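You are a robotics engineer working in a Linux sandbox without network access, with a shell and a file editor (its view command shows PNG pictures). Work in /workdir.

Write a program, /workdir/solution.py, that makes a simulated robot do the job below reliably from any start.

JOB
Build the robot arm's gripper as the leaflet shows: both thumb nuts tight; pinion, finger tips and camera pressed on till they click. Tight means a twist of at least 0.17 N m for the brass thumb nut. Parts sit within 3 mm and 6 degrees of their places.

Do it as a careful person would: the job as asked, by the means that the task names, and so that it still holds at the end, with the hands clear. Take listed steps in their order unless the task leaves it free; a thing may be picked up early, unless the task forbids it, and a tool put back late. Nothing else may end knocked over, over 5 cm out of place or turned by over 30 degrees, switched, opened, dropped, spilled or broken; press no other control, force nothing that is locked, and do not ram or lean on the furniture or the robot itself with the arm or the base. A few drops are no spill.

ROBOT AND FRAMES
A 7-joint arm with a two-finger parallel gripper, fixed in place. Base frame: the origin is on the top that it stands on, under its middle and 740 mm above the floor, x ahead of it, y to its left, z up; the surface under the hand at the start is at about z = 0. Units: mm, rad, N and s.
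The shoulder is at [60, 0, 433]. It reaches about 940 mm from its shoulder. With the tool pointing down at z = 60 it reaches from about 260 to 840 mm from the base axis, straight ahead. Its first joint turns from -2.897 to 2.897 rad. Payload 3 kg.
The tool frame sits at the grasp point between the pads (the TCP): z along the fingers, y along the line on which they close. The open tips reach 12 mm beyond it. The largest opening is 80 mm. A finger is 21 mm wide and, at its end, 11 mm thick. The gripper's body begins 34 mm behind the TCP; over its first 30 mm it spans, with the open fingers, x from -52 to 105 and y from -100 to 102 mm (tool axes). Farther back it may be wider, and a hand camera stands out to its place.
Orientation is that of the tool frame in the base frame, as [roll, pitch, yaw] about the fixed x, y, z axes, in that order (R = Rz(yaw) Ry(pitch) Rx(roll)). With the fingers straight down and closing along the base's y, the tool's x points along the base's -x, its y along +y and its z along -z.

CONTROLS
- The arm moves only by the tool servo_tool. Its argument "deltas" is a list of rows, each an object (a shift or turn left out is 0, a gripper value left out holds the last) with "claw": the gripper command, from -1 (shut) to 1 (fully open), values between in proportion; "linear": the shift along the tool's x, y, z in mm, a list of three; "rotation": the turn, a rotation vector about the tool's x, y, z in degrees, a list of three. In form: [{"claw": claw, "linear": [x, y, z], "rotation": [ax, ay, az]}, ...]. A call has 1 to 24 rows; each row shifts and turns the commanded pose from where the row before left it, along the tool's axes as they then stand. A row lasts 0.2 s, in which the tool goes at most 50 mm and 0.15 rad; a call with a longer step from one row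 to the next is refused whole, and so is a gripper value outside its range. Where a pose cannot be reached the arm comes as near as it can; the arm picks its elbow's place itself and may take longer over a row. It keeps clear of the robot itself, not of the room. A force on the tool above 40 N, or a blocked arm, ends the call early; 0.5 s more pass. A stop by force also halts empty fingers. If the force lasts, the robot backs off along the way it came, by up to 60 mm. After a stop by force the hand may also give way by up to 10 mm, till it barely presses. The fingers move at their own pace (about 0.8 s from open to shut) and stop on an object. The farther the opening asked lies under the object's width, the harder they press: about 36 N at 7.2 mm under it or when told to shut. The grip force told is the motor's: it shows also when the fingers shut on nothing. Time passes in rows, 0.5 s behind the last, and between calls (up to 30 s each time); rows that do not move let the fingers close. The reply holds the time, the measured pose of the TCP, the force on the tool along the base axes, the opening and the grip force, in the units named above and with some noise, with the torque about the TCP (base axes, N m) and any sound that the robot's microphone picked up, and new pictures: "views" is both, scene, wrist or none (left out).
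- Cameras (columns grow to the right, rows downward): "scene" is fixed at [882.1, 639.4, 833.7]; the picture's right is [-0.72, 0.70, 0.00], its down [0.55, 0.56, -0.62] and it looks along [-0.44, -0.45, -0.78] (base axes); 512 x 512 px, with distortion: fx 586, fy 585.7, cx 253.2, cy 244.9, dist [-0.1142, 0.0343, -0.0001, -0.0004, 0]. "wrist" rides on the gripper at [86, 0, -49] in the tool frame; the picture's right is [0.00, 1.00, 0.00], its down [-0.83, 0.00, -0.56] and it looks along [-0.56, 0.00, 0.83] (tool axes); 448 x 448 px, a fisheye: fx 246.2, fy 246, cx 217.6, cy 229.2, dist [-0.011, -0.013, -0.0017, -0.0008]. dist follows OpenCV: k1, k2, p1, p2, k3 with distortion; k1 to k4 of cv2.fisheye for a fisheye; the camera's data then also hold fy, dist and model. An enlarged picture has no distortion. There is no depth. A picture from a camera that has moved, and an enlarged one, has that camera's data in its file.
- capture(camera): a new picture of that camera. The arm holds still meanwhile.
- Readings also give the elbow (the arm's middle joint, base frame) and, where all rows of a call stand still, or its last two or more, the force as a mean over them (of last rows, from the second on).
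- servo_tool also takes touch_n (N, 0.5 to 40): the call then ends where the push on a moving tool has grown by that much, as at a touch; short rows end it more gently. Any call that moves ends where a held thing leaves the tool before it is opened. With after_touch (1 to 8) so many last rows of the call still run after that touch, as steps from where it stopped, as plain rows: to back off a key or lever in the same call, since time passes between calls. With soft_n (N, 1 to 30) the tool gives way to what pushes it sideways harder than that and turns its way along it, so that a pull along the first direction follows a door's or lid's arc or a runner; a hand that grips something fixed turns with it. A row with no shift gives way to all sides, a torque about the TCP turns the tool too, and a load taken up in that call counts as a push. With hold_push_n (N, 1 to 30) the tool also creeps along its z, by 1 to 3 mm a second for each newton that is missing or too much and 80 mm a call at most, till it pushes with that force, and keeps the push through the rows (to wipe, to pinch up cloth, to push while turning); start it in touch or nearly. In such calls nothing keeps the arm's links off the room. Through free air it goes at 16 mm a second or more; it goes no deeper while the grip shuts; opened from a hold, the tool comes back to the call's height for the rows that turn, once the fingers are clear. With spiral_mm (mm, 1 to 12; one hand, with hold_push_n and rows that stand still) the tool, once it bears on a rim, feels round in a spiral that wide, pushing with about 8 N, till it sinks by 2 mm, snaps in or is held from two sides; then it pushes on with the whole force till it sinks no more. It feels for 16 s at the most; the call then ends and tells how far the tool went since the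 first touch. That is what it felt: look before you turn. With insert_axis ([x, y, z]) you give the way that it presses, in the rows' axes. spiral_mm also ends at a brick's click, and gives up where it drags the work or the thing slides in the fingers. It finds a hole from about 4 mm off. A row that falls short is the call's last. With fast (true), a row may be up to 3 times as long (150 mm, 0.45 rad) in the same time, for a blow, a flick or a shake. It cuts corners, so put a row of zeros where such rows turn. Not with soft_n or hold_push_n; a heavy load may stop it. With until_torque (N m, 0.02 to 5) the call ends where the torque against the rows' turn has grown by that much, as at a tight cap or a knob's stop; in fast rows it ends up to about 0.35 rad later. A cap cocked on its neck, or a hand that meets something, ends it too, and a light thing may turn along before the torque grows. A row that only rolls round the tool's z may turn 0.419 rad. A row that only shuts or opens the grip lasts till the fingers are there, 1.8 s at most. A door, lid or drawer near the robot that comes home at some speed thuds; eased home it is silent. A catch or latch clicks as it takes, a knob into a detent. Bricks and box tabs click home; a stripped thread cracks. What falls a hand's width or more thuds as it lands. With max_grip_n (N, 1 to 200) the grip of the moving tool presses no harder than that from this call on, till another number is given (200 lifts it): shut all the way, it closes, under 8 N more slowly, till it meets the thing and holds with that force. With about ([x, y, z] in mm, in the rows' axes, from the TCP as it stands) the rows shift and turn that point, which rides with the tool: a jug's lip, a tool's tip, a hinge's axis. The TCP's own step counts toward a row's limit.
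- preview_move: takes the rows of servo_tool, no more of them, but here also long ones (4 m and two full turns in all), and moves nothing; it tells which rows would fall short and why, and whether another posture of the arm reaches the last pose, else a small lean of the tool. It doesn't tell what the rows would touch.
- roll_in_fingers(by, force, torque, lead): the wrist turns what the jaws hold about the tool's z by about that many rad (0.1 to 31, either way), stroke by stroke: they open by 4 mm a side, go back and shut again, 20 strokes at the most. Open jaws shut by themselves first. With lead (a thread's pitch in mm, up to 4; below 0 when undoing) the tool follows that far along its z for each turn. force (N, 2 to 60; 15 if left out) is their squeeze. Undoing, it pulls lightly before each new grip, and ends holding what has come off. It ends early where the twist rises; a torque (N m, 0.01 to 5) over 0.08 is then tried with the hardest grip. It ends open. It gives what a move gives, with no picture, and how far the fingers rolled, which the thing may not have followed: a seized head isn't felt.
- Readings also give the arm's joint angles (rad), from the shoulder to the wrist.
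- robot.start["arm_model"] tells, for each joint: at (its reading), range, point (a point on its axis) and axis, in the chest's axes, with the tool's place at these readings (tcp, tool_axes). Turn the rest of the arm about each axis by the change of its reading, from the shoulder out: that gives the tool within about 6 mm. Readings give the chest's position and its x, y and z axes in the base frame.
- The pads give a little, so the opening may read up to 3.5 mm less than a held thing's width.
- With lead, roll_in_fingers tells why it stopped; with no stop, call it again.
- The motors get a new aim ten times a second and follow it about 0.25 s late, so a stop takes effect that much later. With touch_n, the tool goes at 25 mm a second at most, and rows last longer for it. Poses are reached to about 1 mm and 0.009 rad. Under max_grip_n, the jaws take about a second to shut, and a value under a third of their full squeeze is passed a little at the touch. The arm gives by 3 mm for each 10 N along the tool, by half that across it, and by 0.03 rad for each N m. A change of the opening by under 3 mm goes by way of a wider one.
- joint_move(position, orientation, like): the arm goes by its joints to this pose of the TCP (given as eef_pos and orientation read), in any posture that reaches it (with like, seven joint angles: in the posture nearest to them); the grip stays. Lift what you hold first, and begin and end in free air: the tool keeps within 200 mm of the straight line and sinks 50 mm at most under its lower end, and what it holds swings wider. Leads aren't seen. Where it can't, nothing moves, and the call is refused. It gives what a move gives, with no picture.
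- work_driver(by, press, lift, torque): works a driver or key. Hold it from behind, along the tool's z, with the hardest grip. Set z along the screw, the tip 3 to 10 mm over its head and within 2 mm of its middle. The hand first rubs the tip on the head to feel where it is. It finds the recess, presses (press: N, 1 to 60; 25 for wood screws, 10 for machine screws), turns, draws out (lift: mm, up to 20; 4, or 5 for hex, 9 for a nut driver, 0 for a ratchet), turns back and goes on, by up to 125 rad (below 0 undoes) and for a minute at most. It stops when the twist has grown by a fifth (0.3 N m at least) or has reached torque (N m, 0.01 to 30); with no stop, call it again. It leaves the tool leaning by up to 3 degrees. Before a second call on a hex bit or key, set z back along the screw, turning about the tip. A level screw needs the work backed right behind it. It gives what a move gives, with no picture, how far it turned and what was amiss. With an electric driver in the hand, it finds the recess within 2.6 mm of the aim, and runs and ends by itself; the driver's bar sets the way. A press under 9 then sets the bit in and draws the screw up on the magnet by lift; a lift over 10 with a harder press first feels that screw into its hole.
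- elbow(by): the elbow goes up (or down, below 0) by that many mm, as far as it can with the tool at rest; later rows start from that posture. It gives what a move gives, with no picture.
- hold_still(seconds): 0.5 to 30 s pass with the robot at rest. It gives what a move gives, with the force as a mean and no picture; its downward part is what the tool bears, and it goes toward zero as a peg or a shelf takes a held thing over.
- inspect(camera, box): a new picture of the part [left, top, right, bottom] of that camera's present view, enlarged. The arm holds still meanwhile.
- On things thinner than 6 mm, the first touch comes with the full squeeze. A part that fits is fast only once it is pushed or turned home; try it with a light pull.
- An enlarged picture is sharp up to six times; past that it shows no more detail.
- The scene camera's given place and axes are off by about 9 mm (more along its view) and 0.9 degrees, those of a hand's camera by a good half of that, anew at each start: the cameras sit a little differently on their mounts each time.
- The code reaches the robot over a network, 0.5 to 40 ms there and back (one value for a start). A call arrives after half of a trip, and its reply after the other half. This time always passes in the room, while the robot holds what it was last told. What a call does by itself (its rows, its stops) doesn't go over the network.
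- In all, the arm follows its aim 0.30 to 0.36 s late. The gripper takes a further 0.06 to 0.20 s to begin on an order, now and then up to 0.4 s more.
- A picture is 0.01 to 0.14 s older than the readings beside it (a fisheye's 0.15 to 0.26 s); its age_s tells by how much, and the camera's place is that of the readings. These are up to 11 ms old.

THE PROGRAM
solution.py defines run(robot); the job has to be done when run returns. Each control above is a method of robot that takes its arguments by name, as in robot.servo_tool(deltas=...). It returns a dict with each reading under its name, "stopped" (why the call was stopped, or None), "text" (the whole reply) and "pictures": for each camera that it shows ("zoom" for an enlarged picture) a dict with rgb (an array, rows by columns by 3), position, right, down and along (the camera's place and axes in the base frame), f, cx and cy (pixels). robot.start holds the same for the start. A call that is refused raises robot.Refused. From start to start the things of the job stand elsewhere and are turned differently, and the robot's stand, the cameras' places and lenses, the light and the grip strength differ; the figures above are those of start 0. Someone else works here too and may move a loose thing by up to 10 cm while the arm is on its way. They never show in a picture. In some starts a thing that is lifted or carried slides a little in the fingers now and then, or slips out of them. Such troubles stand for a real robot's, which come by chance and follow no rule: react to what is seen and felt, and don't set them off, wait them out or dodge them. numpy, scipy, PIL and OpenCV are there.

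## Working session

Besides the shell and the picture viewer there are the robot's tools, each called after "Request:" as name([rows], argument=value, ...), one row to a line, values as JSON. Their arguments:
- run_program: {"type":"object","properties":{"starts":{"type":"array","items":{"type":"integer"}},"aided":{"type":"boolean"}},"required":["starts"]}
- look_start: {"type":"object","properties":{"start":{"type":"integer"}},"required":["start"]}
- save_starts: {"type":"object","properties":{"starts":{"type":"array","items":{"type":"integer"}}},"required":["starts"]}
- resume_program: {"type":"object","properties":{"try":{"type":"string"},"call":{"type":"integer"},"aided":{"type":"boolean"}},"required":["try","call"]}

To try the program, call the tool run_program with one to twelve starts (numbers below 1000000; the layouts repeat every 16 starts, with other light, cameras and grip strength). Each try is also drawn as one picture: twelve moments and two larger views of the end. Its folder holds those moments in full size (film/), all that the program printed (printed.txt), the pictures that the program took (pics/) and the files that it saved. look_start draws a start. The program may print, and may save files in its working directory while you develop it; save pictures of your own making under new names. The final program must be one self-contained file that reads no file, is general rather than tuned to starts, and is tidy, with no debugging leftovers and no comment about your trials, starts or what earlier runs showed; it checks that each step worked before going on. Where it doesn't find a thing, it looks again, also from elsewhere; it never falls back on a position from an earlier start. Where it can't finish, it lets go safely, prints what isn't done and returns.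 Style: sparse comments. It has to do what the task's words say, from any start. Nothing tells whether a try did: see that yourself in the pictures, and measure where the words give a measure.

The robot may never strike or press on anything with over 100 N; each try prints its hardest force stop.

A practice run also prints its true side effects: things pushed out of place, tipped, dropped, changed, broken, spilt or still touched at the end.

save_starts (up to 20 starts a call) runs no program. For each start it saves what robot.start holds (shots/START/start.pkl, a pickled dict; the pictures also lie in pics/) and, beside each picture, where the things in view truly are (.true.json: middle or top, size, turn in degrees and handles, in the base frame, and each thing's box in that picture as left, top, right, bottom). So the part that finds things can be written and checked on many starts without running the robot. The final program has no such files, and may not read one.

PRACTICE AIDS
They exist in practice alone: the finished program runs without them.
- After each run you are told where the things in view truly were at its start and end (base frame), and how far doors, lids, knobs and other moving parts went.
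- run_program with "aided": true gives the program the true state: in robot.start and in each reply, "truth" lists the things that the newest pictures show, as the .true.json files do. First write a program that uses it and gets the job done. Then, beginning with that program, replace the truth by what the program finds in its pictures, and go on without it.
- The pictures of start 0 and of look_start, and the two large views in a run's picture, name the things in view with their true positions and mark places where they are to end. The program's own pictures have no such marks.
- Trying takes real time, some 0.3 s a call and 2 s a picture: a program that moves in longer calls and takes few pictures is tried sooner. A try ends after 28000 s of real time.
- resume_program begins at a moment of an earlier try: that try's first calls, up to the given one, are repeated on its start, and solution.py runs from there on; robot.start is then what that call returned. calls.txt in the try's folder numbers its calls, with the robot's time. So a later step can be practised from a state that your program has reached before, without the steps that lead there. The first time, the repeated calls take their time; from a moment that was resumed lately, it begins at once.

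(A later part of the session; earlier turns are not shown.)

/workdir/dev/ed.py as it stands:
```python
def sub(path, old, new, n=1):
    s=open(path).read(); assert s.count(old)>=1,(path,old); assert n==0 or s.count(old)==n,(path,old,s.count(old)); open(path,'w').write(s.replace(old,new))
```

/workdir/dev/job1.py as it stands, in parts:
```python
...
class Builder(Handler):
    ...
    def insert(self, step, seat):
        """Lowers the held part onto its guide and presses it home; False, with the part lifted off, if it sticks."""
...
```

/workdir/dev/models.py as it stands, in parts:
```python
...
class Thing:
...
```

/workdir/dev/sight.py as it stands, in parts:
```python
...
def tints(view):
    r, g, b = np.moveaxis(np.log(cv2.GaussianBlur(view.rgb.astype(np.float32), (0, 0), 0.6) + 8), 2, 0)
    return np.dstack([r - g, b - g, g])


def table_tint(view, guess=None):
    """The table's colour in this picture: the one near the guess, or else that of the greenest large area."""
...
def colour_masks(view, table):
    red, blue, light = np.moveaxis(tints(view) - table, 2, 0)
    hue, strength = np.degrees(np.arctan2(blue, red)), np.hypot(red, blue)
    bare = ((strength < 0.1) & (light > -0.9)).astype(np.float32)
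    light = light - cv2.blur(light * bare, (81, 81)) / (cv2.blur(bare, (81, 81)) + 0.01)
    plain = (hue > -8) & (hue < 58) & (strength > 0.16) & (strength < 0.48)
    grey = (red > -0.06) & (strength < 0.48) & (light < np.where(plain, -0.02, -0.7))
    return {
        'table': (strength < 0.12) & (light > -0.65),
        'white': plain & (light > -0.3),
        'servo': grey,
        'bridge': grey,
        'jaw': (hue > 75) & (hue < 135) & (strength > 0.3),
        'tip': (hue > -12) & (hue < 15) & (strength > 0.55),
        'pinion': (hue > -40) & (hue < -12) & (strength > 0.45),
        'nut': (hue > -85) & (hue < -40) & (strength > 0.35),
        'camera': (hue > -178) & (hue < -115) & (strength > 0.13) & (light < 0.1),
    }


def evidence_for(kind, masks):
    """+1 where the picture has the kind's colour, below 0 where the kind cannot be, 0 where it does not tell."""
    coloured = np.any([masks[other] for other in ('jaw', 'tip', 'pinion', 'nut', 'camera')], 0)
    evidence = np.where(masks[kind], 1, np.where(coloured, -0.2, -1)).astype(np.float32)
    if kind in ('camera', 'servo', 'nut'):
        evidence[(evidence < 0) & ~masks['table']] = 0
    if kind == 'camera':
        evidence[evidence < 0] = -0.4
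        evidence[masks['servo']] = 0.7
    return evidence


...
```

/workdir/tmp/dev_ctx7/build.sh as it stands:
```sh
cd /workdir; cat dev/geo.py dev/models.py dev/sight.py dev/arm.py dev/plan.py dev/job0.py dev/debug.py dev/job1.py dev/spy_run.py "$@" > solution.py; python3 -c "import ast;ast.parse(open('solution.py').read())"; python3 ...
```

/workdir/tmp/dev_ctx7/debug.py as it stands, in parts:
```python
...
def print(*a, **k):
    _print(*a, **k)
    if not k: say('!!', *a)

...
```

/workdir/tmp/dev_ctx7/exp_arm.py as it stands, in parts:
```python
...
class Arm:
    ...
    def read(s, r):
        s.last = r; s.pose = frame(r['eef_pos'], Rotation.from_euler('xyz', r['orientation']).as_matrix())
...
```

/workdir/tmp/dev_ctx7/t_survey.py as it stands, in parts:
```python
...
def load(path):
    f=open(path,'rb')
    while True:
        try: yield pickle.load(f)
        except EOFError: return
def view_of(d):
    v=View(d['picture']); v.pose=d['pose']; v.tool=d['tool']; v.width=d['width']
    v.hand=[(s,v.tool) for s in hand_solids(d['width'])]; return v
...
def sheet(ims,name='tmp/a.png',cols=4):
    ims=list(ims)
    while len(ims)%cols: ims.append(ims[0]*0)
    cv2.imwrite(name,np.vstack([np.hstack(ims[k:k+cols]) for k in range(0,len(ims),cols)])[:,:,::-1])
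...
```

```bash
cd /workdir; cut -c1-220 runs/048_start95/say.txt; cat dev/t_exam2.py; cat dev/t_survey.py; cat dev/rep.py
```

```text
calibration [254.449 452.567  -0.968   0.784  -8.135  -1.155  -3.412  -0.004   0.009   0.004] 0.9232249786142002
leaflet [529. 295.  -1.] 35.4
[('pin', 307, 581), ('jaw', 537, 662), ('jaw', 402, 749), ('nut', 29, 337), ('nut', -47, 295), ('bri', 222, 304), ('tip', 261, 133), ('tip', 339, 400), ('cam', 125, 270), ('ser', 101, 372)]
== servo 38.6
located servo [100.  371.1] -117 0.7 0.73
close [-0.3 -0. ] -0.003 0.81
down 50.4 [-159.5   53.5   43.7] F [-0.7 -0.9 -0.4] w 34.3
held [0.1 0.  0.2] [-0.4 -0.1  0. ] 0.6 w 18.9 20.0 ('true', array([-0.8,  0.3,  0.1]), 0)
DROPPED 59.3 [-37.1  12.2 127.5] F [-0.2  0.3  0. ] w 0.0 stopped: the held thing left the tool; the command
!! Servo: the servo slipped out of the fingers.
examined servo [251.8 450.2  31.9] up [ 0.65  0.64 -0.41] low 4.5 0.49 3 [('tip', [337.0, 399.0, 12.0], 131.0, 0)]
shift servo (np.float64(0.85), 'lean', np.float64(0.9), 'left', np.float64(0.54))
close [1.8 1. ] -0.005 0.5
down 95.0 [ 2.7  1.1 58.3] F [-0.3  0.5 -0.3] w 27.9
missed 96.1 [ 2.7  1.1 58.3] F [-0.1 -0.  -0. ] w 0.0
!! Servo: the fingers did not close on the servo.
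examined servo [243.4 440.5  27.7] up [0. 0. 1.] low 4.6 0.53 3 [('tip', [337.0, 399.0, 12.0], 131.0, 0)]
close [-1.5 -0. ] -0.033 0.51
down 136.4 [-24.6   0.9  47.5] F [ 0.  -0.5  0.3] w 27.9
missed 137.7 [-24.6   0.9  47.5] F [-0.1 -0.  -0.3] w 0.0
!! Servo: the fingers did not close on the servo.
examined servo nothing 3
located servo [216.8 312. ] 10 0.53 0.41
examined servo [162.5 342.6  10.6] up [-0.4  -0.92 -0.  ] low 0.0 0.59 3 [('servo', [163.0, 342.0, 10.0], 157.0, 90)]
shift servo (np.float64(0.72), 'lean', np.float64(0.2), 'left', np.float64(0.47))
close [ 0.6 -0.8] -0.018 0.55
down 230.8 [-130.1   -8.8   24.9] F [ 0.3 -0.4 -0.4] w 53.9
set down 242.8 [-143.    54.5   20.3] F [0.3 0.1 1.5] w 39.1 stopped in row 13: the force on the tool changed b
examined servo [131.6 364.7  10.1] up [ 0.53 -0.85  0.  ] low 0.0 0.59 3 [('servo', [132.0, 365.0, 10.0], -148.0, 90)]
shift servo (np.float64(0.69), 'lean', np.float64(0.2), 'left', np.float64(0.47))
close [ 0.4 -0.1] -0.014 0.49
down 283.4 [-147.2   33.3   21.7] F [ 0.5  0.1 -0.7] w 47.9
set down 296.1 [-160.8   66.9   23. ] F [1.  0.  1.1] w 39.2 stopped in row 12: the force on the tool changed b
examined servo [106.7 364.7  10.6] up [ 0.54 -0.84 -0.03] low 0.0 0.59 3 [('servo', [107.0, 365.0, 10.0], -147.0, 90)]
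shift servo (np.float64(0.7), 'lean', np.float64(0.2), 'left', np.float64(0.5))
close [ 0.3 -1.1] 0.014 0.41
down 339.8 [-165.8   50.1   18.5] F [0.2 0.  0.5] w 48.4
set down 352.7 [-162.    63.5   21.9] F [-0.2 -0.4  1.2] w 38.9 stopped in row 13: the force on the tool changed b
examined servo [109.1 361.2  10.4] up [ 0.53 -0.84 -0.02] low 0.0 0.59 3 [('servo', [109.0, 361.0, 10.0], -148.0, 90)]
shift servo (np.float64(0.68), 'lean', np.float64(0.2), 'left', np.float64(0.49))
close [ 1.2 -0.7] -0.014 0.39
down 396.0 [-164.9   45.7   19.1] F [ 0.3  1.  -0.1] w 54.3
DROPPED 401.4 [-168.2   43.9  134.4] F [-0.3  0.   0.4] w 0.0 stopped in row 4: the held thing left the tool; th
!! Servo: the servo slipped out of the fingers.
examined servo nothing 3
examined servo [251.3 450.   33.4] up [ 0.66  0.7  -0.28] low 5.5 0.52 3 [('tip', [337.0, 399.0, 12.0], 131.0, 0)]
shift servo (np.float64(0.67), 'lean', np.float64(0.9), 'left', np.float64(0.41))
close [-2.5 -3.4] -0.025 0.49
!! Servo: the servo is not where it was seen.
examined servo [244.4 441.4  25.3] up [-0.5  -0.58 -0.64] low 0.0 0.49 3 [('tip', [337.0, 399.0, 12.0], 131.0, 0)]
shift servo (np.float64(1.24), 'lean', np.float64(0.4), 'left', np.float64(0.97))
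down 544.9 [-13.7   1.1  52.9] F [-0.1  0.4 -0.5] w 27.9
missed 546.2 [-13.7   1.1  52.9] F [ 0.   0.  -0.1] w 0.1
!! Servo: the fingers did not close on the servo.
examined servo nothing 3
located servo [249.8 315.6] 11 0.37 0.55
located servo [249.8 315.6] 11 0.38 0.55
examined servo nothing 3
examined servo nothing 3
examined servo [246.6 450.3  42.9] up [ 0.27 -0.3  -0.92] low 21.3 0.47 3 [('tip', [337.0, 399.0, 12.0], 131.0, 0)]
shift servo (np.float64(1.6), 'lean', np.float64(0.5), 'left', np.float64(1.33))
close [ 1.5 -1.3] -0.021 0.08
!! Servo: the servo is not where it was seen.
examined servo [243.1 446.3  43.1] up [ 0.22 -0.27 -0.94] low 20.7 0.46 3 [('tip', [337.0, 399.0, 12.0], 131.0, 0)]
shift servo (np.float64(1.67), 'lean', np.float64(0.5), 'left', np.float64(1.39))
close [-3.2 -3. ] 0.028 0.24
!! Servo: the servo is not where it was seen.
examined servo [247.  450.5  42.9] up [ 0.23 -0.24 -0.94] low 20.7 0.48 3 [('tip', [337.0, 399.0, 12.0], 131.0, 0)]
shift servo (np.float64(1.67), 'lean', np.float64(0.5), 'left', np.float64(1.4))
close [-0.5 -0.3] -0.015 0.17
!! Servo: the servo is not where it was seen.
examined servo [242.9 446.3  43.1] up [ 0.2  -0.29 -0.94] low 21.5 0.46 3 [('tip', [337.0, 399.0, 12.0], 131.0, 0)]
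shift servo (np.float64(1.67), 'lean', np.float64(0.5), 'left', np.float64(1.39))
close [-3.5 -3.1] -0.05 0.23
!! Servo: the servo is not where it was seen.
examined servo nothing 3
examined servo [251.3 449.7  31.6] up [ 0.57  0.63 -0.53] low 5.0 0.49 3 [('tip', [337.0, 399.0, 12.0], 131.0, 0)]
shift servo (np.float64(0.97), 'lean', np.float64(0.9), 'left', np.float64(0.68))
shift servo (np.float64(0.99), 'lean', np.float64(0.5), 'left', np.float64(0.73))
close [ 2.1 -0.6] 0.081 0.17
!! Servo: the servo is not where it was seen.
!! Stopped: the servo could not be fitted.
!! Not fitted: servo, pinion, jaw 1, jaw 2, bridge plate, thumb nut 1, thumb nut 2, finger tip 1, finger tip 2, camera.
import sys
sys.argv, args = sys.argv[:1], sys.argv[1:]
exec(open('dev/t_survey.py').read().split("if __name__")[0])
DEBUG = lambda **k: print('   ',[(round(float(o.score),2),round(float(o.pose[2,2]),2),round(float(o.points[:,2].min()),1)) for o in k['options']])
recs = [d for path in args[0].split(',') for d in load(path) if 'examine' in d and len(d['examine'])>1 and (len(args)<2 or d['part'][0] in args[1])]
sel = range(len(recs))
for i in sel:
    d = recs[i]; views = [view_of(v) for v in d['examine']]; part = Thing(*d['part']); t0 = time.time()
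    f = find_lying(views, d['table'], part.kind, part.middle, [Thing(*t) for t in d['others']])
    t = sorted(d['truth'], key=lambda t: np.linalg.norm(np.array(t['centre']) - (f or part).middle))[:1]
    print(i, part.kind, f and (f.middle, f.pose[:3, 2], round(f.score, 2)), [(u['centre'], u['tilt']) for u in t], round(time.time() - t0, 1))
import sys,json,pickle,time
exec(''.join(open(f'dev/{n}.py').read() for n in ('geo','models','sight','arm')))
np.set_printoptions(precision=1,suppress=True,linewidth=200)
def load(path):
    f=open(path,'rb')
    while True:
        try: yield pickle.load(f)
        except EOFError: return
def view_of(d):
    v=View(d['picture']); v.pose=d['pose']; v.tool=d['tool']; v.width=d['width']
    v.hand=[(s,v.tool) for s in hand_solids(d['width'])]; return v
def draw(v,things,im=None):
    im=v.rgb.copy() if im is None else im
    for p in things:
        patch,c=silhouette(v,SOLIDS[p.kind],p.pose); cs,_=cv2.findContours(patch,0,1); cv2.drawContours(im,cs,-1,(255,0,255),1,offset=tuple(map(int,c)))
        cv2.putText(im,f'{p.kind[:3]} {p.score:.2f}',tuple(map(int,c)),0,.4,(255,255,0))
    return im
def sheet(ims,name='tmp/a.png',cols=4):
    ims=list(ims)
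    while len(ims)%cols: ims.append(ims[0]*0)
    cv2.imwrite(name,np.vstack([np.hstack(ims[k:k+cols]) for k in range(0,len(ims),cols)])[:,:,::-1])
if __name__=='__main__':
    ims=[]
    for d in load(sys.argv[1]):
        if 'survey' in d:
            v=view_of(d['survey']); fixed=[Thing(*t) for t in d['fixed']]; tb=table_tint(v)
            hid=[b for t in fixed for b in t.blocks]+v.hand
            parts=spot(v,tb,hid); ims.append(draw(v,parts))
            m=colour_masks(v,tb); im=np.zeros_like(v.rgb)
            for k,c in dict(table=(0,70,50),white=(255,255,255),bridge=(150,150,150),servo=(90,60,90),jaw=(0,0,255),tip=(255,0,0),pinion=(255,128,0),nut=(255,255,0),camera=(0,255,0)).items(): im[m[k]]=c
            im[covered(v,hid,3)]//=2; ims.append(im)
    sheet(ims[:12],cols=4)
import sys,glob,re
for d in sorted(glob.glob(f'runs/{sys.argv[1]}_*')):
    L=open(d+'/say.txt').read().split('\n')
    ev=[]
    for l in L:
        if l.startswith('tight'): ev.append('T'+l.split()[1])
        elif l.startswith('DROPPED'): ev.append('DROP')
        elif l.startswith('missed'): ev.append('MISS')
        elif l.startswith('SPIRAL'): ev.append('sp')
        elif l.startswith('brisk'): ev.append('b')
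        elif l.endswith('SLID'): ev.append('slid')
        elif l.startswith('examined'):
            m=re.search(r'up \[(.*?)\]',l); ev.append('ex:'+l.split()[1][:3]+(f'({float(m[1].split()[2]):.1f})' if m else '-'))
        elif l.startswith('!!') and 'slipped' not in l and 'is built' not in l: ev.append('<'+l[3:60]+'>')
        elif l.startswith('FINAL'):
            v=re.findall(r'(\w+) ([\d.]+)/(\d+)/(\d+)',l); w=max(v,key=lambda x:float(x[1])); ev.append(f'| n{len(v)} worst {w[0]} {w[1]}mm yaw{max(int(x[2]) for x in v)} tilt{max(int(x[3]) for x in v)}')
    print(d.split('start')[1],*ev)
```

```bash
cd /workdir; cat > tmp/t6.py <<'EOF'
import sys
sys.argv, args = sys.argv[:1], sys.argv[1:]
exec(open('dev/t_survey.py').read().split("if __name__")[0])
recs=[d for d in load(args[0]) if 'examine' in d]
for i,d in enumerate(recs): print(i,d['part'][0],Thing(*d['part']).middle,len(d['examine']))
ims=[]
for i in map(int,args[1].split(',')):
    for v in recs[i]['examine']:
        v=view_of(v); ims.append(cv2.resize(v.rgb,(448,448)))
sheet(ims,cols=3)
EOF
python3 tmp/t6.py runs/048_start95/log.pkl 0,7,8; grep -h -A4 "shift servo" runs/0[34]*/say.txt | grep -E "shift servo|set down|examined" | cut -c1-150 | head -60
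```

```text
0 servo [221.8 442.5  56.9] 3
1 servo [253.6 451.2  31.9] 3
2 servo [241.9 440.5  27.7] 3
3 servo [247.2 315.3  23.1] 3
4 servo [125.  375.   24.9] 3
5 servo [100.  375.   24.9] 3
6 servo [100.  375.   24.8] 3
7 servo [109.2 357.1  23.1] 3
8 servo [247.4 445.5  62.6] 3
9 servo [251.3 450.   33.4] 3
10 servo [244.4 441.4  25.3] 3
11 servo [248.3 315.   23.1] 3
12 servo [247.3 315.5  23.1] 3
13 servo [247.4 445.5  62.6] 3
14 servo [246.6 450.3  42.9] 3
15 servo [243.1 446.3  43.1] 3
16 servo [247.  450.5  42.9] 3
17 servo [242.9 446.3  43.1] 3
18 servo [247.4 445.5  62.6] 3
shift servo (np.float64(0.45), 'lean', np.float64(0.9), 'left', np.float64(0.1))
set down 813.8 [138.7 125.3  19.3] F [1.1 0.4 0.6] w 39.2 stopped in row 9: the force on the tool changed by
examined servo [626.1 324.1  23.9] up [-0.01  0.01  1.  ] low 0.7 0.64 3 [('servo', [626.0, 324.0, 23.0], 53.0, 0)]
shift servo ((-10, 0, 30.5), 0.35, 0, 0)
set down 79.0 [ 86.  140.6  45.6] F [ 0.2 -0.2  0.3] w 18.7 stopped in row 9: the force on the tool changed by
shift servo ((-10, 0, 22), 0.2, 0, 0)
set down 81.8 [148.6 -40.2  36. ] F [0.7 0.5 0.8] w 19.4 stopped in row 9: the force on the tool changed by
shift servo ((-10, 0, 30.5), -0.35, 0, 0)
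set down 122.1 [ 149.4 -117.4   47.3] F [0.7 0.2 0.5] w 18.9 stopped in row 9: the force on the tool changed by
shift servo ((-10, 0, 22), -0.35, 0, 0)
set down 77.7 [162.7  21.1  38.5] F [-0.3 -0.2  0.7] w 19.2 stopped in row 9: the force on the tool changed by
shift servo (np.float64(0.65), 'lean', np.float64(0.6), 'left', np.float64(0.43))
set down 143.0 [158.8  48.7  18.8] F [0.4 0.1 1. ] w 39.2 stopped in row 9: the force on the tool changed by
examined servo [657.3 240.5  23.1] up [0. 0. 1.] low 0.0 0.78 3 [('servo', [657.0, 241.0, 23.0], 37.0, 0)]
shift servo ((-10, 0, 30.5), 0.35, 0, 0)
set down 64.1 [ 85.2 140.5  46.3] F [-0.3  0.3  0. ] w 18.9 stopped in row 13: the force on the tool changed b
shift servo ((-10, 0, 22), 0.2, 0, 0)
set down 66.5 [147.9 -39.7  36.5] F [-0.4  0.1  0.3] w 19.1 stopped in row 13: the force on the tool changed b
shift servo ((-10, 0, 30.5), -0.35, 0, 0)
set down 67.9 [163.   21.4  45.5] F [ 0.2 -0.9  1.7] w 19.0 stopped in row 13: the force on the tool changed b
shift servo (np.float64(0.63), 'lean', np.float64(0.44), 'left', np.float64(0.39))
set down 146.2 [-175.6  -55.9   22.4] F [-0.5  0.8  0.6] w 39.4 stopped in row 11: the force on the tool changed b
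examined servo [513.  425.9  10.1] up [-0.96  0.29 -0.  ] low 0.0 0.79 3 [('servo', [513.0, 426.0, 10.0], -107.0, 90)]
shift servo (np.float64(0.47), 'lean', np.float64(0.5), 'left', np.float64(0.17))
shift servo (np.float64(0.59), 'lean', np.float64(0.3), 'left', np.float64(0.37))
shift servo (np.float64(0.76), 'lean', np.float64(0.1), 'left', np.float64(0.57))
shift servo (np.float64(0.8), 'lean', np.float64(0.5), 'left', np.float64(0.52))
set down 198.5 [-162.6  -72.1   25.7] F [0.5 0.4 0.8] w 39.0 stopped in row 13: the force on the tool changed b
examined servo [491.  428.1  10.4] up [-0.96  0.29  0.01] low 0.0 0.76 3 [('servo', [491.0, 428.0, 10.0], -107.0, 90)]
shift servo (np.float64(0.45), 'lean', np.float64(0.5), 'left', np.float64(0.21))
set down 250.0 [-160.7  -75.4   18.1] F [0.6 0.2 1.2] w 39.4 stopped in row 13: the force on the tool changed b
examined servo [502.1 425.6  23.1] up [0. 0. 1.] low -0.0 0.72 3 [('servo', [502.0, 426.0, 23.0], -100.0, 0)]
shift servo ((-10, 0, 22), 0.2, 0, 0)
set down 67.7 [148.7 -39.7  35.9] F [0.5 0.9 0.2] w 19.2 stopped in row 13: the force on the tool changed b
shift servo ((-10, 0, 30.5), -0.35, 0, 0)
set down 65.4 [ 148.8 -117.3   46.6] F [-0.4  1.3  1.6] w 18.9 stopped in row 13: the force on the tool changed b
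shift servo (np.float64(0.66), 'lean', np.float64(0.2), 'left', np.float64(0.47))
shift servo ((-10, 0, 30.5), 0.35, 0, 0)
set down 66.1 [ 86.  140.1  45.4] F [ 0.3 -0.6  0. ] w 18.9 stopped in row 13: the force on the tool changed b
shift servo ((-10, 0, 30.5), -0.35, 0, 0)
set down 70.9 [181.1  38.1  47. ] F [-0.1  0.5 -0.3] w 18.9 stopped in row 13: the force on the tool changed b
shift servo ((-10, 0, 30.5), -0.5, 0, 0)
set down 71.4 [ 86.8 140.4  46.8] F [-0.9 -0.3  0.1] w 18.7 stopped in row 13: the force on the tool changed b
shift servo ((-10, 0, 22), 0.2, 0, 0)
set down 66.7 [149.7 -39.9  38.9] F [-0.1 -0.8  0.1] w 19.1 stopped in row 12: the force on the tool changed b
shift servo ((-10, 0, 30.5), -0.35, 0, 0)
set down 65.0 [ 147.6 -117.6   44.2] F [-0.3 -0.8  0.8] w 19.0 stopped in row 13: the force on the tool changed b
shift servo (np.float64(0.85), 'lean', np.float64(0.9), 'left', np.float64(0.54))
shift servo (np.float64(0.72), 'lean', np.float64(0.2), 'left', np.float64(0.47))
set down 242.8 [-143.    54.5   20.3] F [0.3 0.1 1.5] w 39.1 stopped in row 13: the force on the tool changed b
examined servo [131.6 364.7  10.1] up [ 0.53 -0.85  0.  ] low 0.0 0.59 3 [('servo', [132.0, 365.0, 10.0], -148.0, 90)]
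shift servo (np.float64(0.69), 'lean', np.float64(0.2), 'left', np.float64(0.47))
set down 296.1 [-160.8   66.9   23. ] F [1.  0.  1.1] w 39.2 stopped in row 12: the force on the tool changed b
examined servo [106.7 364.7  10.6] up [ 0.54 -0.84 -0.03] low 0.0 0.59 3 [('servo', [107.0, 365.0, 10.0], -147.0, 90)]
shift servo (np.float64(0.7), 'lean', np.float64(0.2), 'left', np.float64(0.5))
set down 352.7 [-162.    63.5   21.9] F [-0.2 -0.4  1.2] w 38.9 stopped in row 13: the force on the tool changed b
examined servo [109.1 361.2  10.4] up [ 0.53 -0.84 -0.02] low 0.0 0.59 3 [('servo', [109.0, 361.0, 10.0], -148.0, 90)]
shift servo (np.float64(0.68), 'lean', np.float64(0.2), 'left', np.float64(0.49))
shift servo (np.float64(0.67), 'lean', np.float64(0.9), 'left', np.float64(0.41))
examined servo [244.4 441.4  25.3] up [-0.5  -0.58 -0.64] low 0.0 0.49 3 [('tip', [337.0, 399.0, 12.0], 131.0, 0)]
```

View /workdir/tmp/a.png

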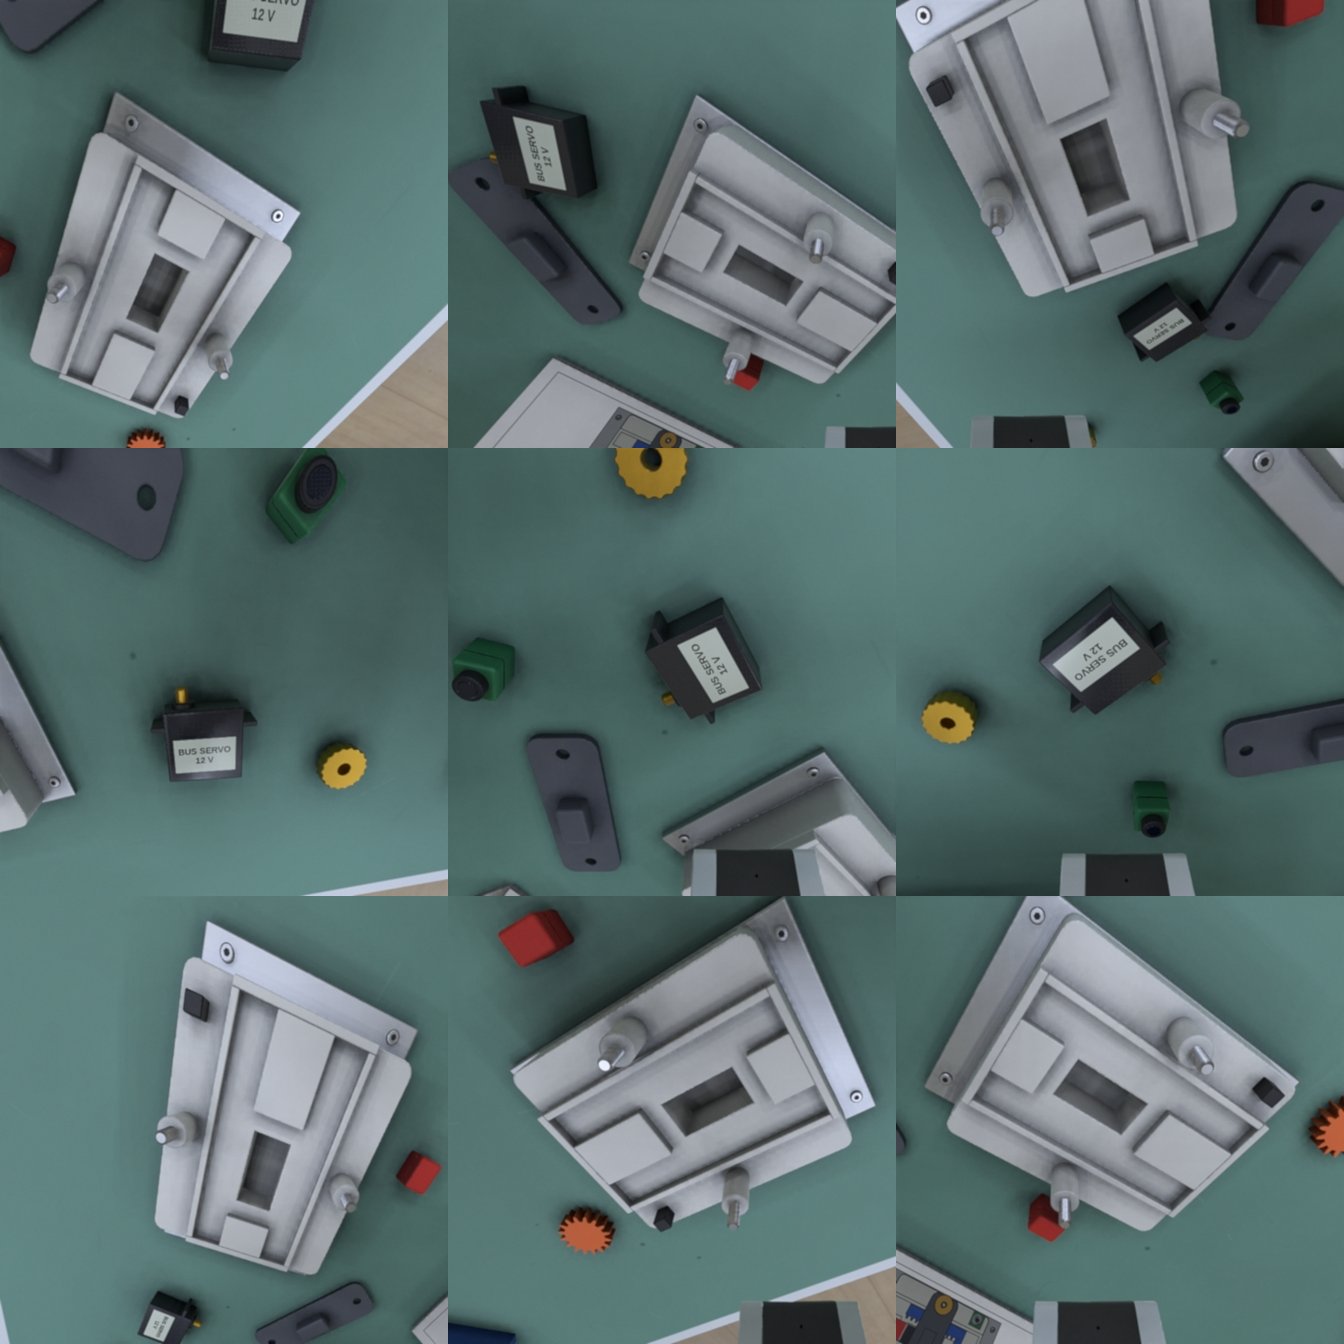

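```bash
cd /workdir; cat > tmp/t7.py <<'EOF'
import sys
sys.argv, args = sys.argv[:1], sys.argv[1:]
exec(open('dev/t_survey.py').read().split("if __name__")[0])
recs=[d for d in load(args[0]) if 'examine' in d]
ims=[]
for i in map(int,args[1].split(',')):
    d=recs[i]
    for v in d['examine']:
        v=view_of(v); tb=table_tint(v,d['table']); m=colour_masks(v,tb); e=evidence_for(d['part'][0],m)
        im=np.dstack([np.clip(-e,0,1)*160,np.clip(e,0,1)*255,(e==0)*120]).astype(np.uint8)
        ims.append(cv2.resize(im,(448,448)))
        print(tb.round(2).tolist())
sheet(ims,cols=3)
EOF
python3 tmp/t7.py runs/048_start95/log.pkl 0,7,8
```

```text
[-0.30000001192092896, -0.019999999552965164, 4.840000152587891]
[-0.3100000023841858, -0.029999999329447746, 4.659999847412109]
[-0.3100000023841858, -0.029999999329447746, 4.650000095367432]
[-0.30000001192092896, -0.019999999552965164, 4.699999809265137]
[-0.3100000023841858, -0.029999999329447746, 4.71999979019165]
[-0.3100000023841858, -0.029999999329447746, 4.679999828338623]
[-0.30000001192092896, -0.019999999552965164, 4.880000114440918]
[-0.30000001192092896, -0.029999999329447746, 4.840000152587891]
[-0.3100000023841858, -0.029999999329447746, 4.820000171661377]
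```

View /workdir/tmp/a.png

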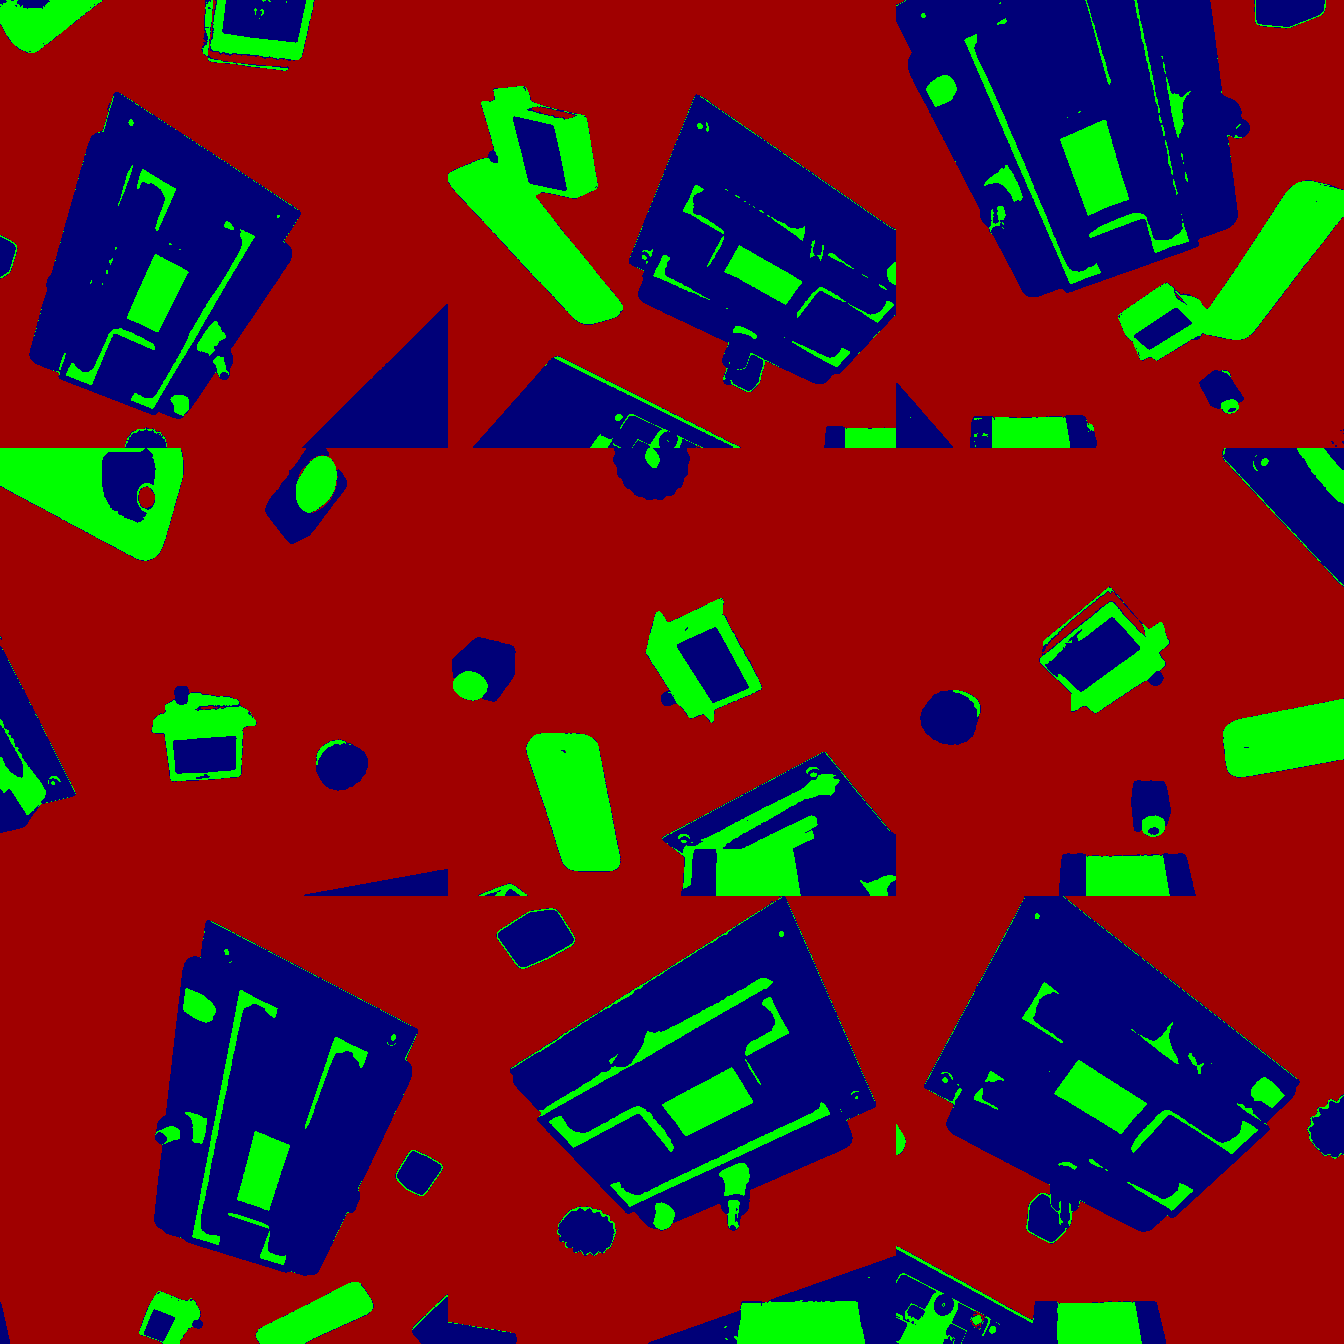

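```bash
cd /workdir; mkdir -p tmp/dev_ctx8 && cp dev/*.py tmp/dev_ctx8/; grep -l "examined servo" runs/*/say.txt | tr '\n' ' '; python3 dev/t_exam2.py runs/048_start95/log.pkl servo 2>&1 | cut -c1-220
```

```text
runs/037_start0/say.txt runs/041_start40/say.txt runs/042_start39/say.txt runs/042_start46/say.txt runs/046_start65/say.txt runs/046_start66/say.txt runs/046_start73/say.txt runs/048_start95/say.txt     [(0.38, 0.02, 8.5), (0.41, 0.66, 14.0), (0.4, 0.05, 9.0), (0.43, 0.58, 16.3), (0.5, 0.98, 12.6), (0.49, -0.41, 4.5), (0.43, -0.93, 15.8), (0.4, 0.1, 10.3)]
0 servo (array([251.8, 450.2,  31.9]), array([ 0.6,  0.6, -0.4]), np.float64(0.49)) [([337.0, 399.0, 12.0], 0)] 7.0
    [(0.36, -0.0, -24.6), (0.32, -0.04, -19.3), (0.34, 0.58, -14.6), (0.33, 0.28, -25.5), (0.35, -0.75, -16.1), (0.29, 0.56, -13.9), (0.29, 0.25, -21.5), (0.36, -0.13, -25.6)]
    [(0.47, 0.74, 5.7), (0.52, 0.11, 3.9), (0.37, 0.22, 14.6), (0.46, -0.71, 8.9), (0.36, 0.23, 15.0), (0.53, 1.0, 4.1), (0.45, 0.65, 4.6), (0.36, -0.1, 9.3)]
1 servo (array([243.4, 440.5,  27.7]), array([0., 0., 1.]), np.float64(0.53)) [([337.0, 399.0, 12.0], 0)] 13.5
    [(0.35, 0.36, 5.8), (0.38, 0.66, 16.3), (0.39, 0.16, 13.2), (0.39, -0.11, 9.5), (0.45, 0.98, 11.2), (0.34, 0.29, 25.7), (0.38, -0.13, 9.5), (0.36, 0.19, 13.8)]
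    [(0.33, 0.25, 15.2), (0.39, -0.14, 10.2), (0.44, 0.99, 13.4), (0.33, -0.65, 14.7), (0.31, 0.08, 11.2), (0.36, 0.29, 25.9), (0.34, 0.37, 15.7), (0.34, -0.96, 15.1)]
    [(0.32, 0.47, 22.2), (0.37, 0.93, 22.4), (0.27, 0.98, 21.3), (0.34, 0.38, 14.7), (0.31, -0.4, 10.6), (0.32, 0.45, 17.4), (0.33, 0.01, 13.5), (0.29, 0.32, 19.8)]
2 servo None [([337.0, 399.0, 12.0], 0)] 19.3
    [(0.34, 0.46, -29.7), (0.34, -0.51, -31.0), (0.59, -0.0, -1.8), (0.39, 0.01, -18.4), (0.26, -0.12, -17.1), (0.45, -0.0, -1.9), (0.3, -0.68, -21.0), (0.35, 0.34, -15.7)]
3 servo (array([162.5, 342.6,  10.6]), array([-0.4, -0.9, -0. ]), np.float64(0.59)) [([163.0, 342.0, 10.0], 90)] 7.5
    [(0.37, -0.13, -28.6), (0.35, 0.04, -28.3), (0.38, 0.02, -27.3), (0.41, 0.23, -7.7), (0.36, -0.08, -9.8), (0.53, 0.05, -3.2), (0.59, 0.0, -1.3), (0.34, -0.05, -29.2)]
4 servo (array([131.6, 364.7,  10.1]), array([ 0.5, -0.8,  0. ]), np.float64(0.59)) [([132.0, 365.0, 10.0], 90)] 7.2
    [(0.36, -0.05, -28.7), (0.34, 0.04, -29.6), (0.4, 0.24, -8.2), (0.35, 0.05, -29.0), (0.36, -0.07, -9.6), (0.59, -0.03, -1.8), (0.34, -0.06, -29.3), (0.59, -0.03, -1.8)]
5 servo (array([106.7, 364.7,  10.6]), array([ 0.5, -0.8, -0. ]), np.float64(0.59)) [([107.0, 365.0, 10.0], 90)] 7.2
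    [(0.36, -0.1, -28.6), (0.35, 0.01, -28.1), (0.36, 0.03, -28.8), (0.38, 0.29, -12.6), (0.36, -0.03, -8.7), (0.59, -0.02, -1.6), (0.32, 0.86, -25.0), (0.26, -0.06, -15.0)]
6 servo (array([109.1, 361.2,  10.4]), array([ 0.5, -0.8, -0. ]), np.float64(0.59)) [([109.0, 361.0, 10.0], 90)] 7.0
    [(0.35, -0.0, -28.1), (0.34, 0.05, -27.9), (0.32, -0.05, -15.9), (0.31, 0.06, -16.4), (0.31, -0.11, -18.7), (0.33, 0.08, -30.1), (0.32, -0.08, -17.3), (0.3, 0.14, -30.0)]
    [(0.27, -0.07, -13.8), (0.26, -0.01, -12.5), (0.25, 0.62, -19.5), (0.21, 0.78, -16.7), (0.22, 0.09, -16.0), (0.24, -0.8, -13.2), (0.26, -0.09, -15.0), (0.2, 0.26, -18.7)]
    [(0.26, -0.28, -13.4), (0.31, -0.23, -7.6), (0.28, -0.21, -11.5), (0.24, -0.05, -11.0), (0.27, 0.66, -6.7), (0.28, 0.65, -7.0), (0.3, 0.11, -12.2), (0.26, 0.6, -9.6)]
7 servo None [([108.0, 361.0, 10.0], 90)] 19.6
    [(0.52, -0.28, 5.5), (0.44, 0.16, 9.1), (0.44, 0.65, 13.5), (0.43, 0.18, 9.8), (0.49, 0.99, 10.6), (0.42, 0.3, 6.0), (0.46, -0.34, 4.1), (0.52, 0.12, -0.8)]
8 servo (array([251.3, 450. ,  33.4]), array([ 0.7,  0.7, -0.3]), np.float64(0.52)) [([337.0, 399.0, 12.0], 0)] 6.8
    [(0.38, 0.71, 16.5), (0.42, 0.2, 6.7), (0.37, 0.21, 15.1), (0.36, 0.19, 14.8), (0.45, -0.69, 11.7), (0.47, 0.98, 11.6), (0.4, 0.58, 16.5), (0.49, -0.64, 1.3)]
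9 servo (array([244.4, 441.4,  25.3]), array([-0.5, -0.6, -0.6]), np.float64(0.49)) [([337.0, 399.0, 12.0], 0)] 6.9
    [(0.36, 0.12, 11.6), (0.39, 0.1, 12.2), (0.39, -0.03, 10.9), (0.4, 0.68, 11.5), (0.43, 0.99, 12.2), (0.34, -0.61, 16.0), (0.38, 0.62, 16.7), (0.38, 0.59, 15.3)]
    [(0.25, 0.96, 27.5), (0.28, 0.85, 23.0), (0.3, 0.75, 7.2), (0.33, 0.33, 16.7), (0.23, 0.59, 30.2), (0.32, -0.29, 17.6), (0.26, 0.1, 27.9), (0.25, 0.93, 25.4)]
    [(0.35, 0.71, 16.1), (0.3, 0.91, 26.5), (0.27, 0.49, 21.8), (0.27, 0.72, 19.2), (0.4, 1.0, 31.7), (0.23, 0.86, 28.0), (0.25, -0.16, 32.9), (0.23, 0.03, 30.1)]
10 servo None [([337.0, 399.0, 12.0], 0)] 18.9
11 servo None [([221.0, 302.0, 8.0], 0)] 0.7
12 servo None [([221.0, 302.0, 8.0], 0)] 0.8
    [(0.4, 0.02, 17.1), (0.45, -0.0, 19.1), (0.48, 0.92, 25.4), (0.41, 0.61, 17.4), (0.4, 0.6, 18.3), (0.38, -0.92, 25.8), (0.47, -0.92, 21.3), (0.45, 0.07, 19.4)]
13 servo (array([246.6, 450.3,  42.9]), array([ 0.3, -0.3, -0.9]), np.float64(0.47)) [([337.0, 399.0, 12.0], 0)] 7.0
    [(0.4, -0.1, 14.8), (0.39, 0.12, 17.0), (0.47, 0.9, 23.5), (0.39, 0.57, 14.7), (0.34, 0.37, 19.3), (0.46, -0.94, 20.7), (0.36, 0.71, 20.5), (0.37, 0.47, 22.7)]
14 servo (array([243.1, 446.3,  43.1]), array([ 0.2, -0.3, -0.9]), np.float64(0.46)) [([337.0, 399.0, 12.0], 0)] 6.8
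    [(0.44, 0.0, 14.3), (0.38, -0.09, 14.1), (0.46, 0.9, 23.2), (0.39, 0.62, 16.4), (0.34, 0.41, 15.5), (0.42, -0.92, 22.0), (0.36, 0.55, 18.3), (0.48, -0.94, 20.7)]
15 servo (array([247. , 450.5,  42.9]), array([ 0.2, -0.2, -0.9]), np.float64(0.48)) [([337.0, 399.0, 12.0], 0)] 6.9
    [(0.4, -0.11, 14.6), (0.38, 0.11, 17.9), (0.46, 0.9, 23.4), (0.35, 0.55, 14.9), (0.39, 0.58, 14.0), (0.46, -0.94, 21.5), (0.35, 0.33, 18.2), (0.37, -0.58, 15.9)]
16 servo (array([242.9, 446.3,  43.1]), array([ 0.2, -0.3, -0.9]), np.float64(0.46)) [([337.0, 399.0, 12.0], 0)] 6.9
    [(0.37, 0.1, 17.2), (0.41, 0.02, 17.0), (0.46, 0.94, 25.7), (0.39, 0.6, 16.5), (0.36, 0.54, 14.9), (0.34, -0.9, 23.1), (0.35, 0.63, 16.6), (0.34, 0.33, 21.7)]
    [(0.29, 0.85, 11.6), (0.25, 0.87, 11.7), (0.32, -0.71, 7.7), (0.31, -0.27, 4.9), (0.23, -0.93, 15.3), (0.2, 0.8, 1.4), (0.22, 0.69, 11.1), (0.2, -0.62, 12.2)]
    [(0.25, 0.41, 2.6), (0.13, 0.33, 7.6), (0.12, 0.26, 8.2), (0.18, 0.7, 3.4), (0.15, -0.23, 9.4), (0.12, 0.22, 7.1), (0.13, -0.28, 11.9), (0.1, 0.28, 2.9)]
17 servo None [([337.0, 399.0, 12.0], 0)] 18.9
    [(0.39, 0.15, 11.0), (0.4, 0.05, 4.5), (0.49, -0.53, 5.0), (0.4, 0.66, 18.3), (0.41, 0.54, 16.1), (0.46, -0.1, 3.3), (0.4, -0.81, 14.6), (0.47, 0.49, 4.7)]
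18 servo (array([251.3, 449.7,  31.6]), array([ 0.6,  0.6, -0.5]), np.float64(0.49)) [([337.0, 399.0, 12.0], 0)] 6.9
```

```bash
cd /workdir; python3 - <<'EOF'
import sys; sys.path.insert(0,'dev')
from ed import sub
sub('dev/sight.py',"""        'servo': grey,
        'bridge': grey,
""","""        'servo': grey | ndimage.binary_fill_holes(ndimage.binary_closing(grey & (light < -0.4), iterations=2)) & (light > -0.4),
        'bridge': grey,
""")
sub('dev/sight.py',"""        evidence[(evidence < 0) & ~masks['table']] = 0
""","""        evidence[(evidence < 0) & ~masks['table']] = 0
        evidence[(evidence == 0) & masks['white']] = -0.5
""")
EOF
python3 tmp/t7.py runs/048_start95/log.pkl 0,7,8 >/dev/null
```

```text
(no output)
```

View /workdir/tmp/a.png

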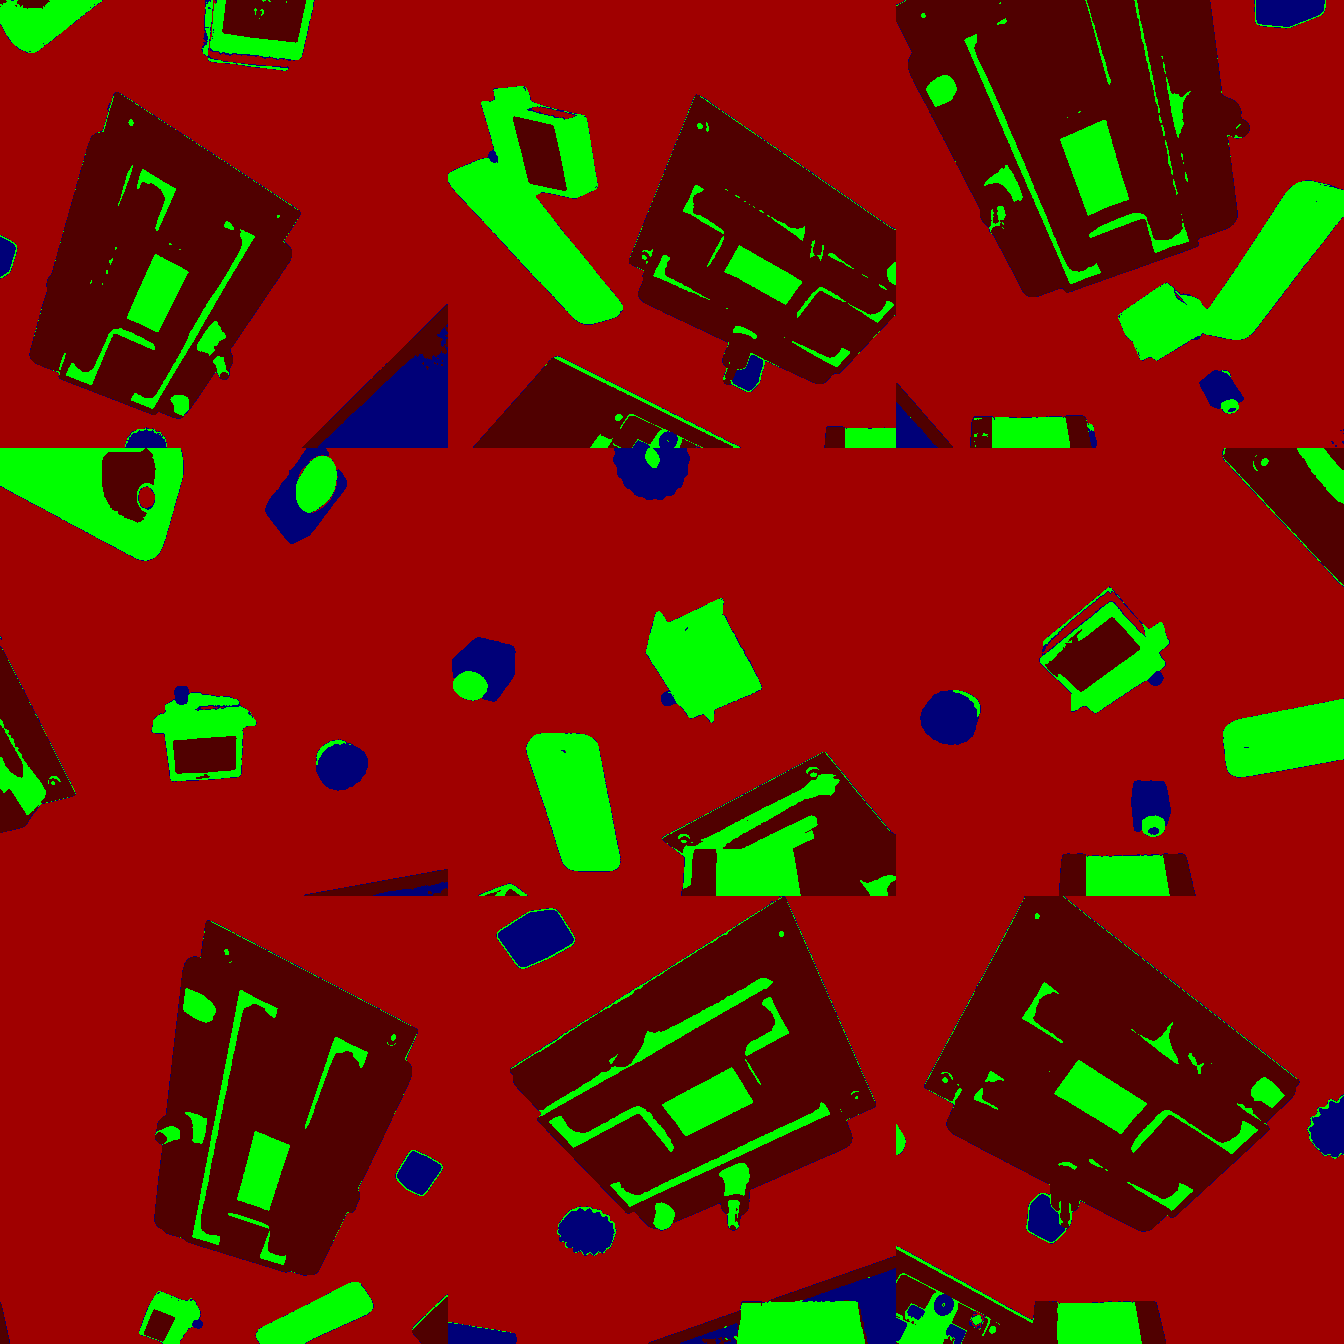

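```bash
cd /workdir; cat > tmp/t8.py <<'EOF'
import sys,glob
sys.argv, args = sys.argv[:1], sys.argv[1:]
exec(open('dev/t_survey.py').read().split("if __name__")[0])
np.set_printoptions(precision=2)
ims=[]
for r in '037_start0 041_start40 042_start39 042_start46 046_start65 046_start66 046_start73 048_start95'.split():
    try: recs=[d for d in load(f'runs/{r}/log.pkl') if 'examine' in d and d['part'][0]=='servo']
    except Exception as e: print(r,e); continue
    d=recs[0] if r!='048_start95' else recs[7]
    for v in d['examine'][:3]:
        v=view_of(v); tb=table_tint(v,d['table']); m=colour_masks(v,tb); t=tints(v)-tb
        g=m['bridge']; holes=ndimage.binary_fill_holes(g)&~g
        lab,n=ndimage.label(holes)
        out=[]
        for i in range(1,n+1):
            a=(lab==i)
            if a.sum()>300: out.append((int(a.sum()),np.median(t[a],0)))
        print(r,v.rgb.shape[0],'white',np.median(t[m['white']&~holes],0) if (m['white']&~holes).sum()>500 else '',*out)
        im=v.rgb.copy(); im[g]=(im[g]*0.5+(0,100,0)).astype(np.uint8); im[holes]=(255,0,255)
        ims.append(cv2.resize(im,(300,300)))
sheet(ims,cols=6)
EOF
python3 tmp/t8.py
```

```text
037_start0 [Errno 2] No such file or directory: 'runs/037_start0/log.pkl'
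041_start40 [Errno 2] No such file or directory: 'runs/041_start40/log.pkl'
042_start39 [Errno 2] No such file or directory: 'runs/042_start39/log.pkl'
042_start46 [Errno 2] No such file or directory: 'runs/042_start46/log.pkl'
046_start65 448 white [0.29 0.05 0.24]
046_start65 448 white [0.28 0.05 0.28] (1150, array([ 0.1 ,  0.01, -1.  ], dtype=float32))
046_start65 448 white [0.27 0.06 0.15] (309, array([ 0.5 , -0.73, -0.5 ], dtype=float32))
046_start66 448 white [0.28 0.08 0.34]
046_start66 448 white [0.28 0.08 0.21] (1206, array([0.28, 0.09, 0.1 ], dtype=float32))
046_start66 448 white [0.26 0.07 0.19]
046_start73 448 white [ 0.26  0.14 -0.44] (1102, array([ 0.26,  0.14, -0.46], dtype=float32)) (1315, array([ 1.25, -0.02, -1.08], dtype=float32))
046_start73 448 white [0.28 0.07 0.3 ]
046_start73 448 white [0.29 0.07 0.38] (518, array([ 0.28,  0.04, -0.1 ], dtype=float32))
048_start95 448 white [ 0.25  0.13 -0.3 ] (308, array([ 0.04,  0.05, -0.82], dtype=float32)) (2118, array([0.25, 0.02, 0.44], dtype=float32))
048_start95 448 white [ 0.26  0.07 -0.  ] (2929, array([0.26, 0.01, 0.45], dtype=float32))
048_start95 448 white [0.27 0.08 0.22] (3519, array([0.26, 0.02, 0.51], dtype=float32))
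```

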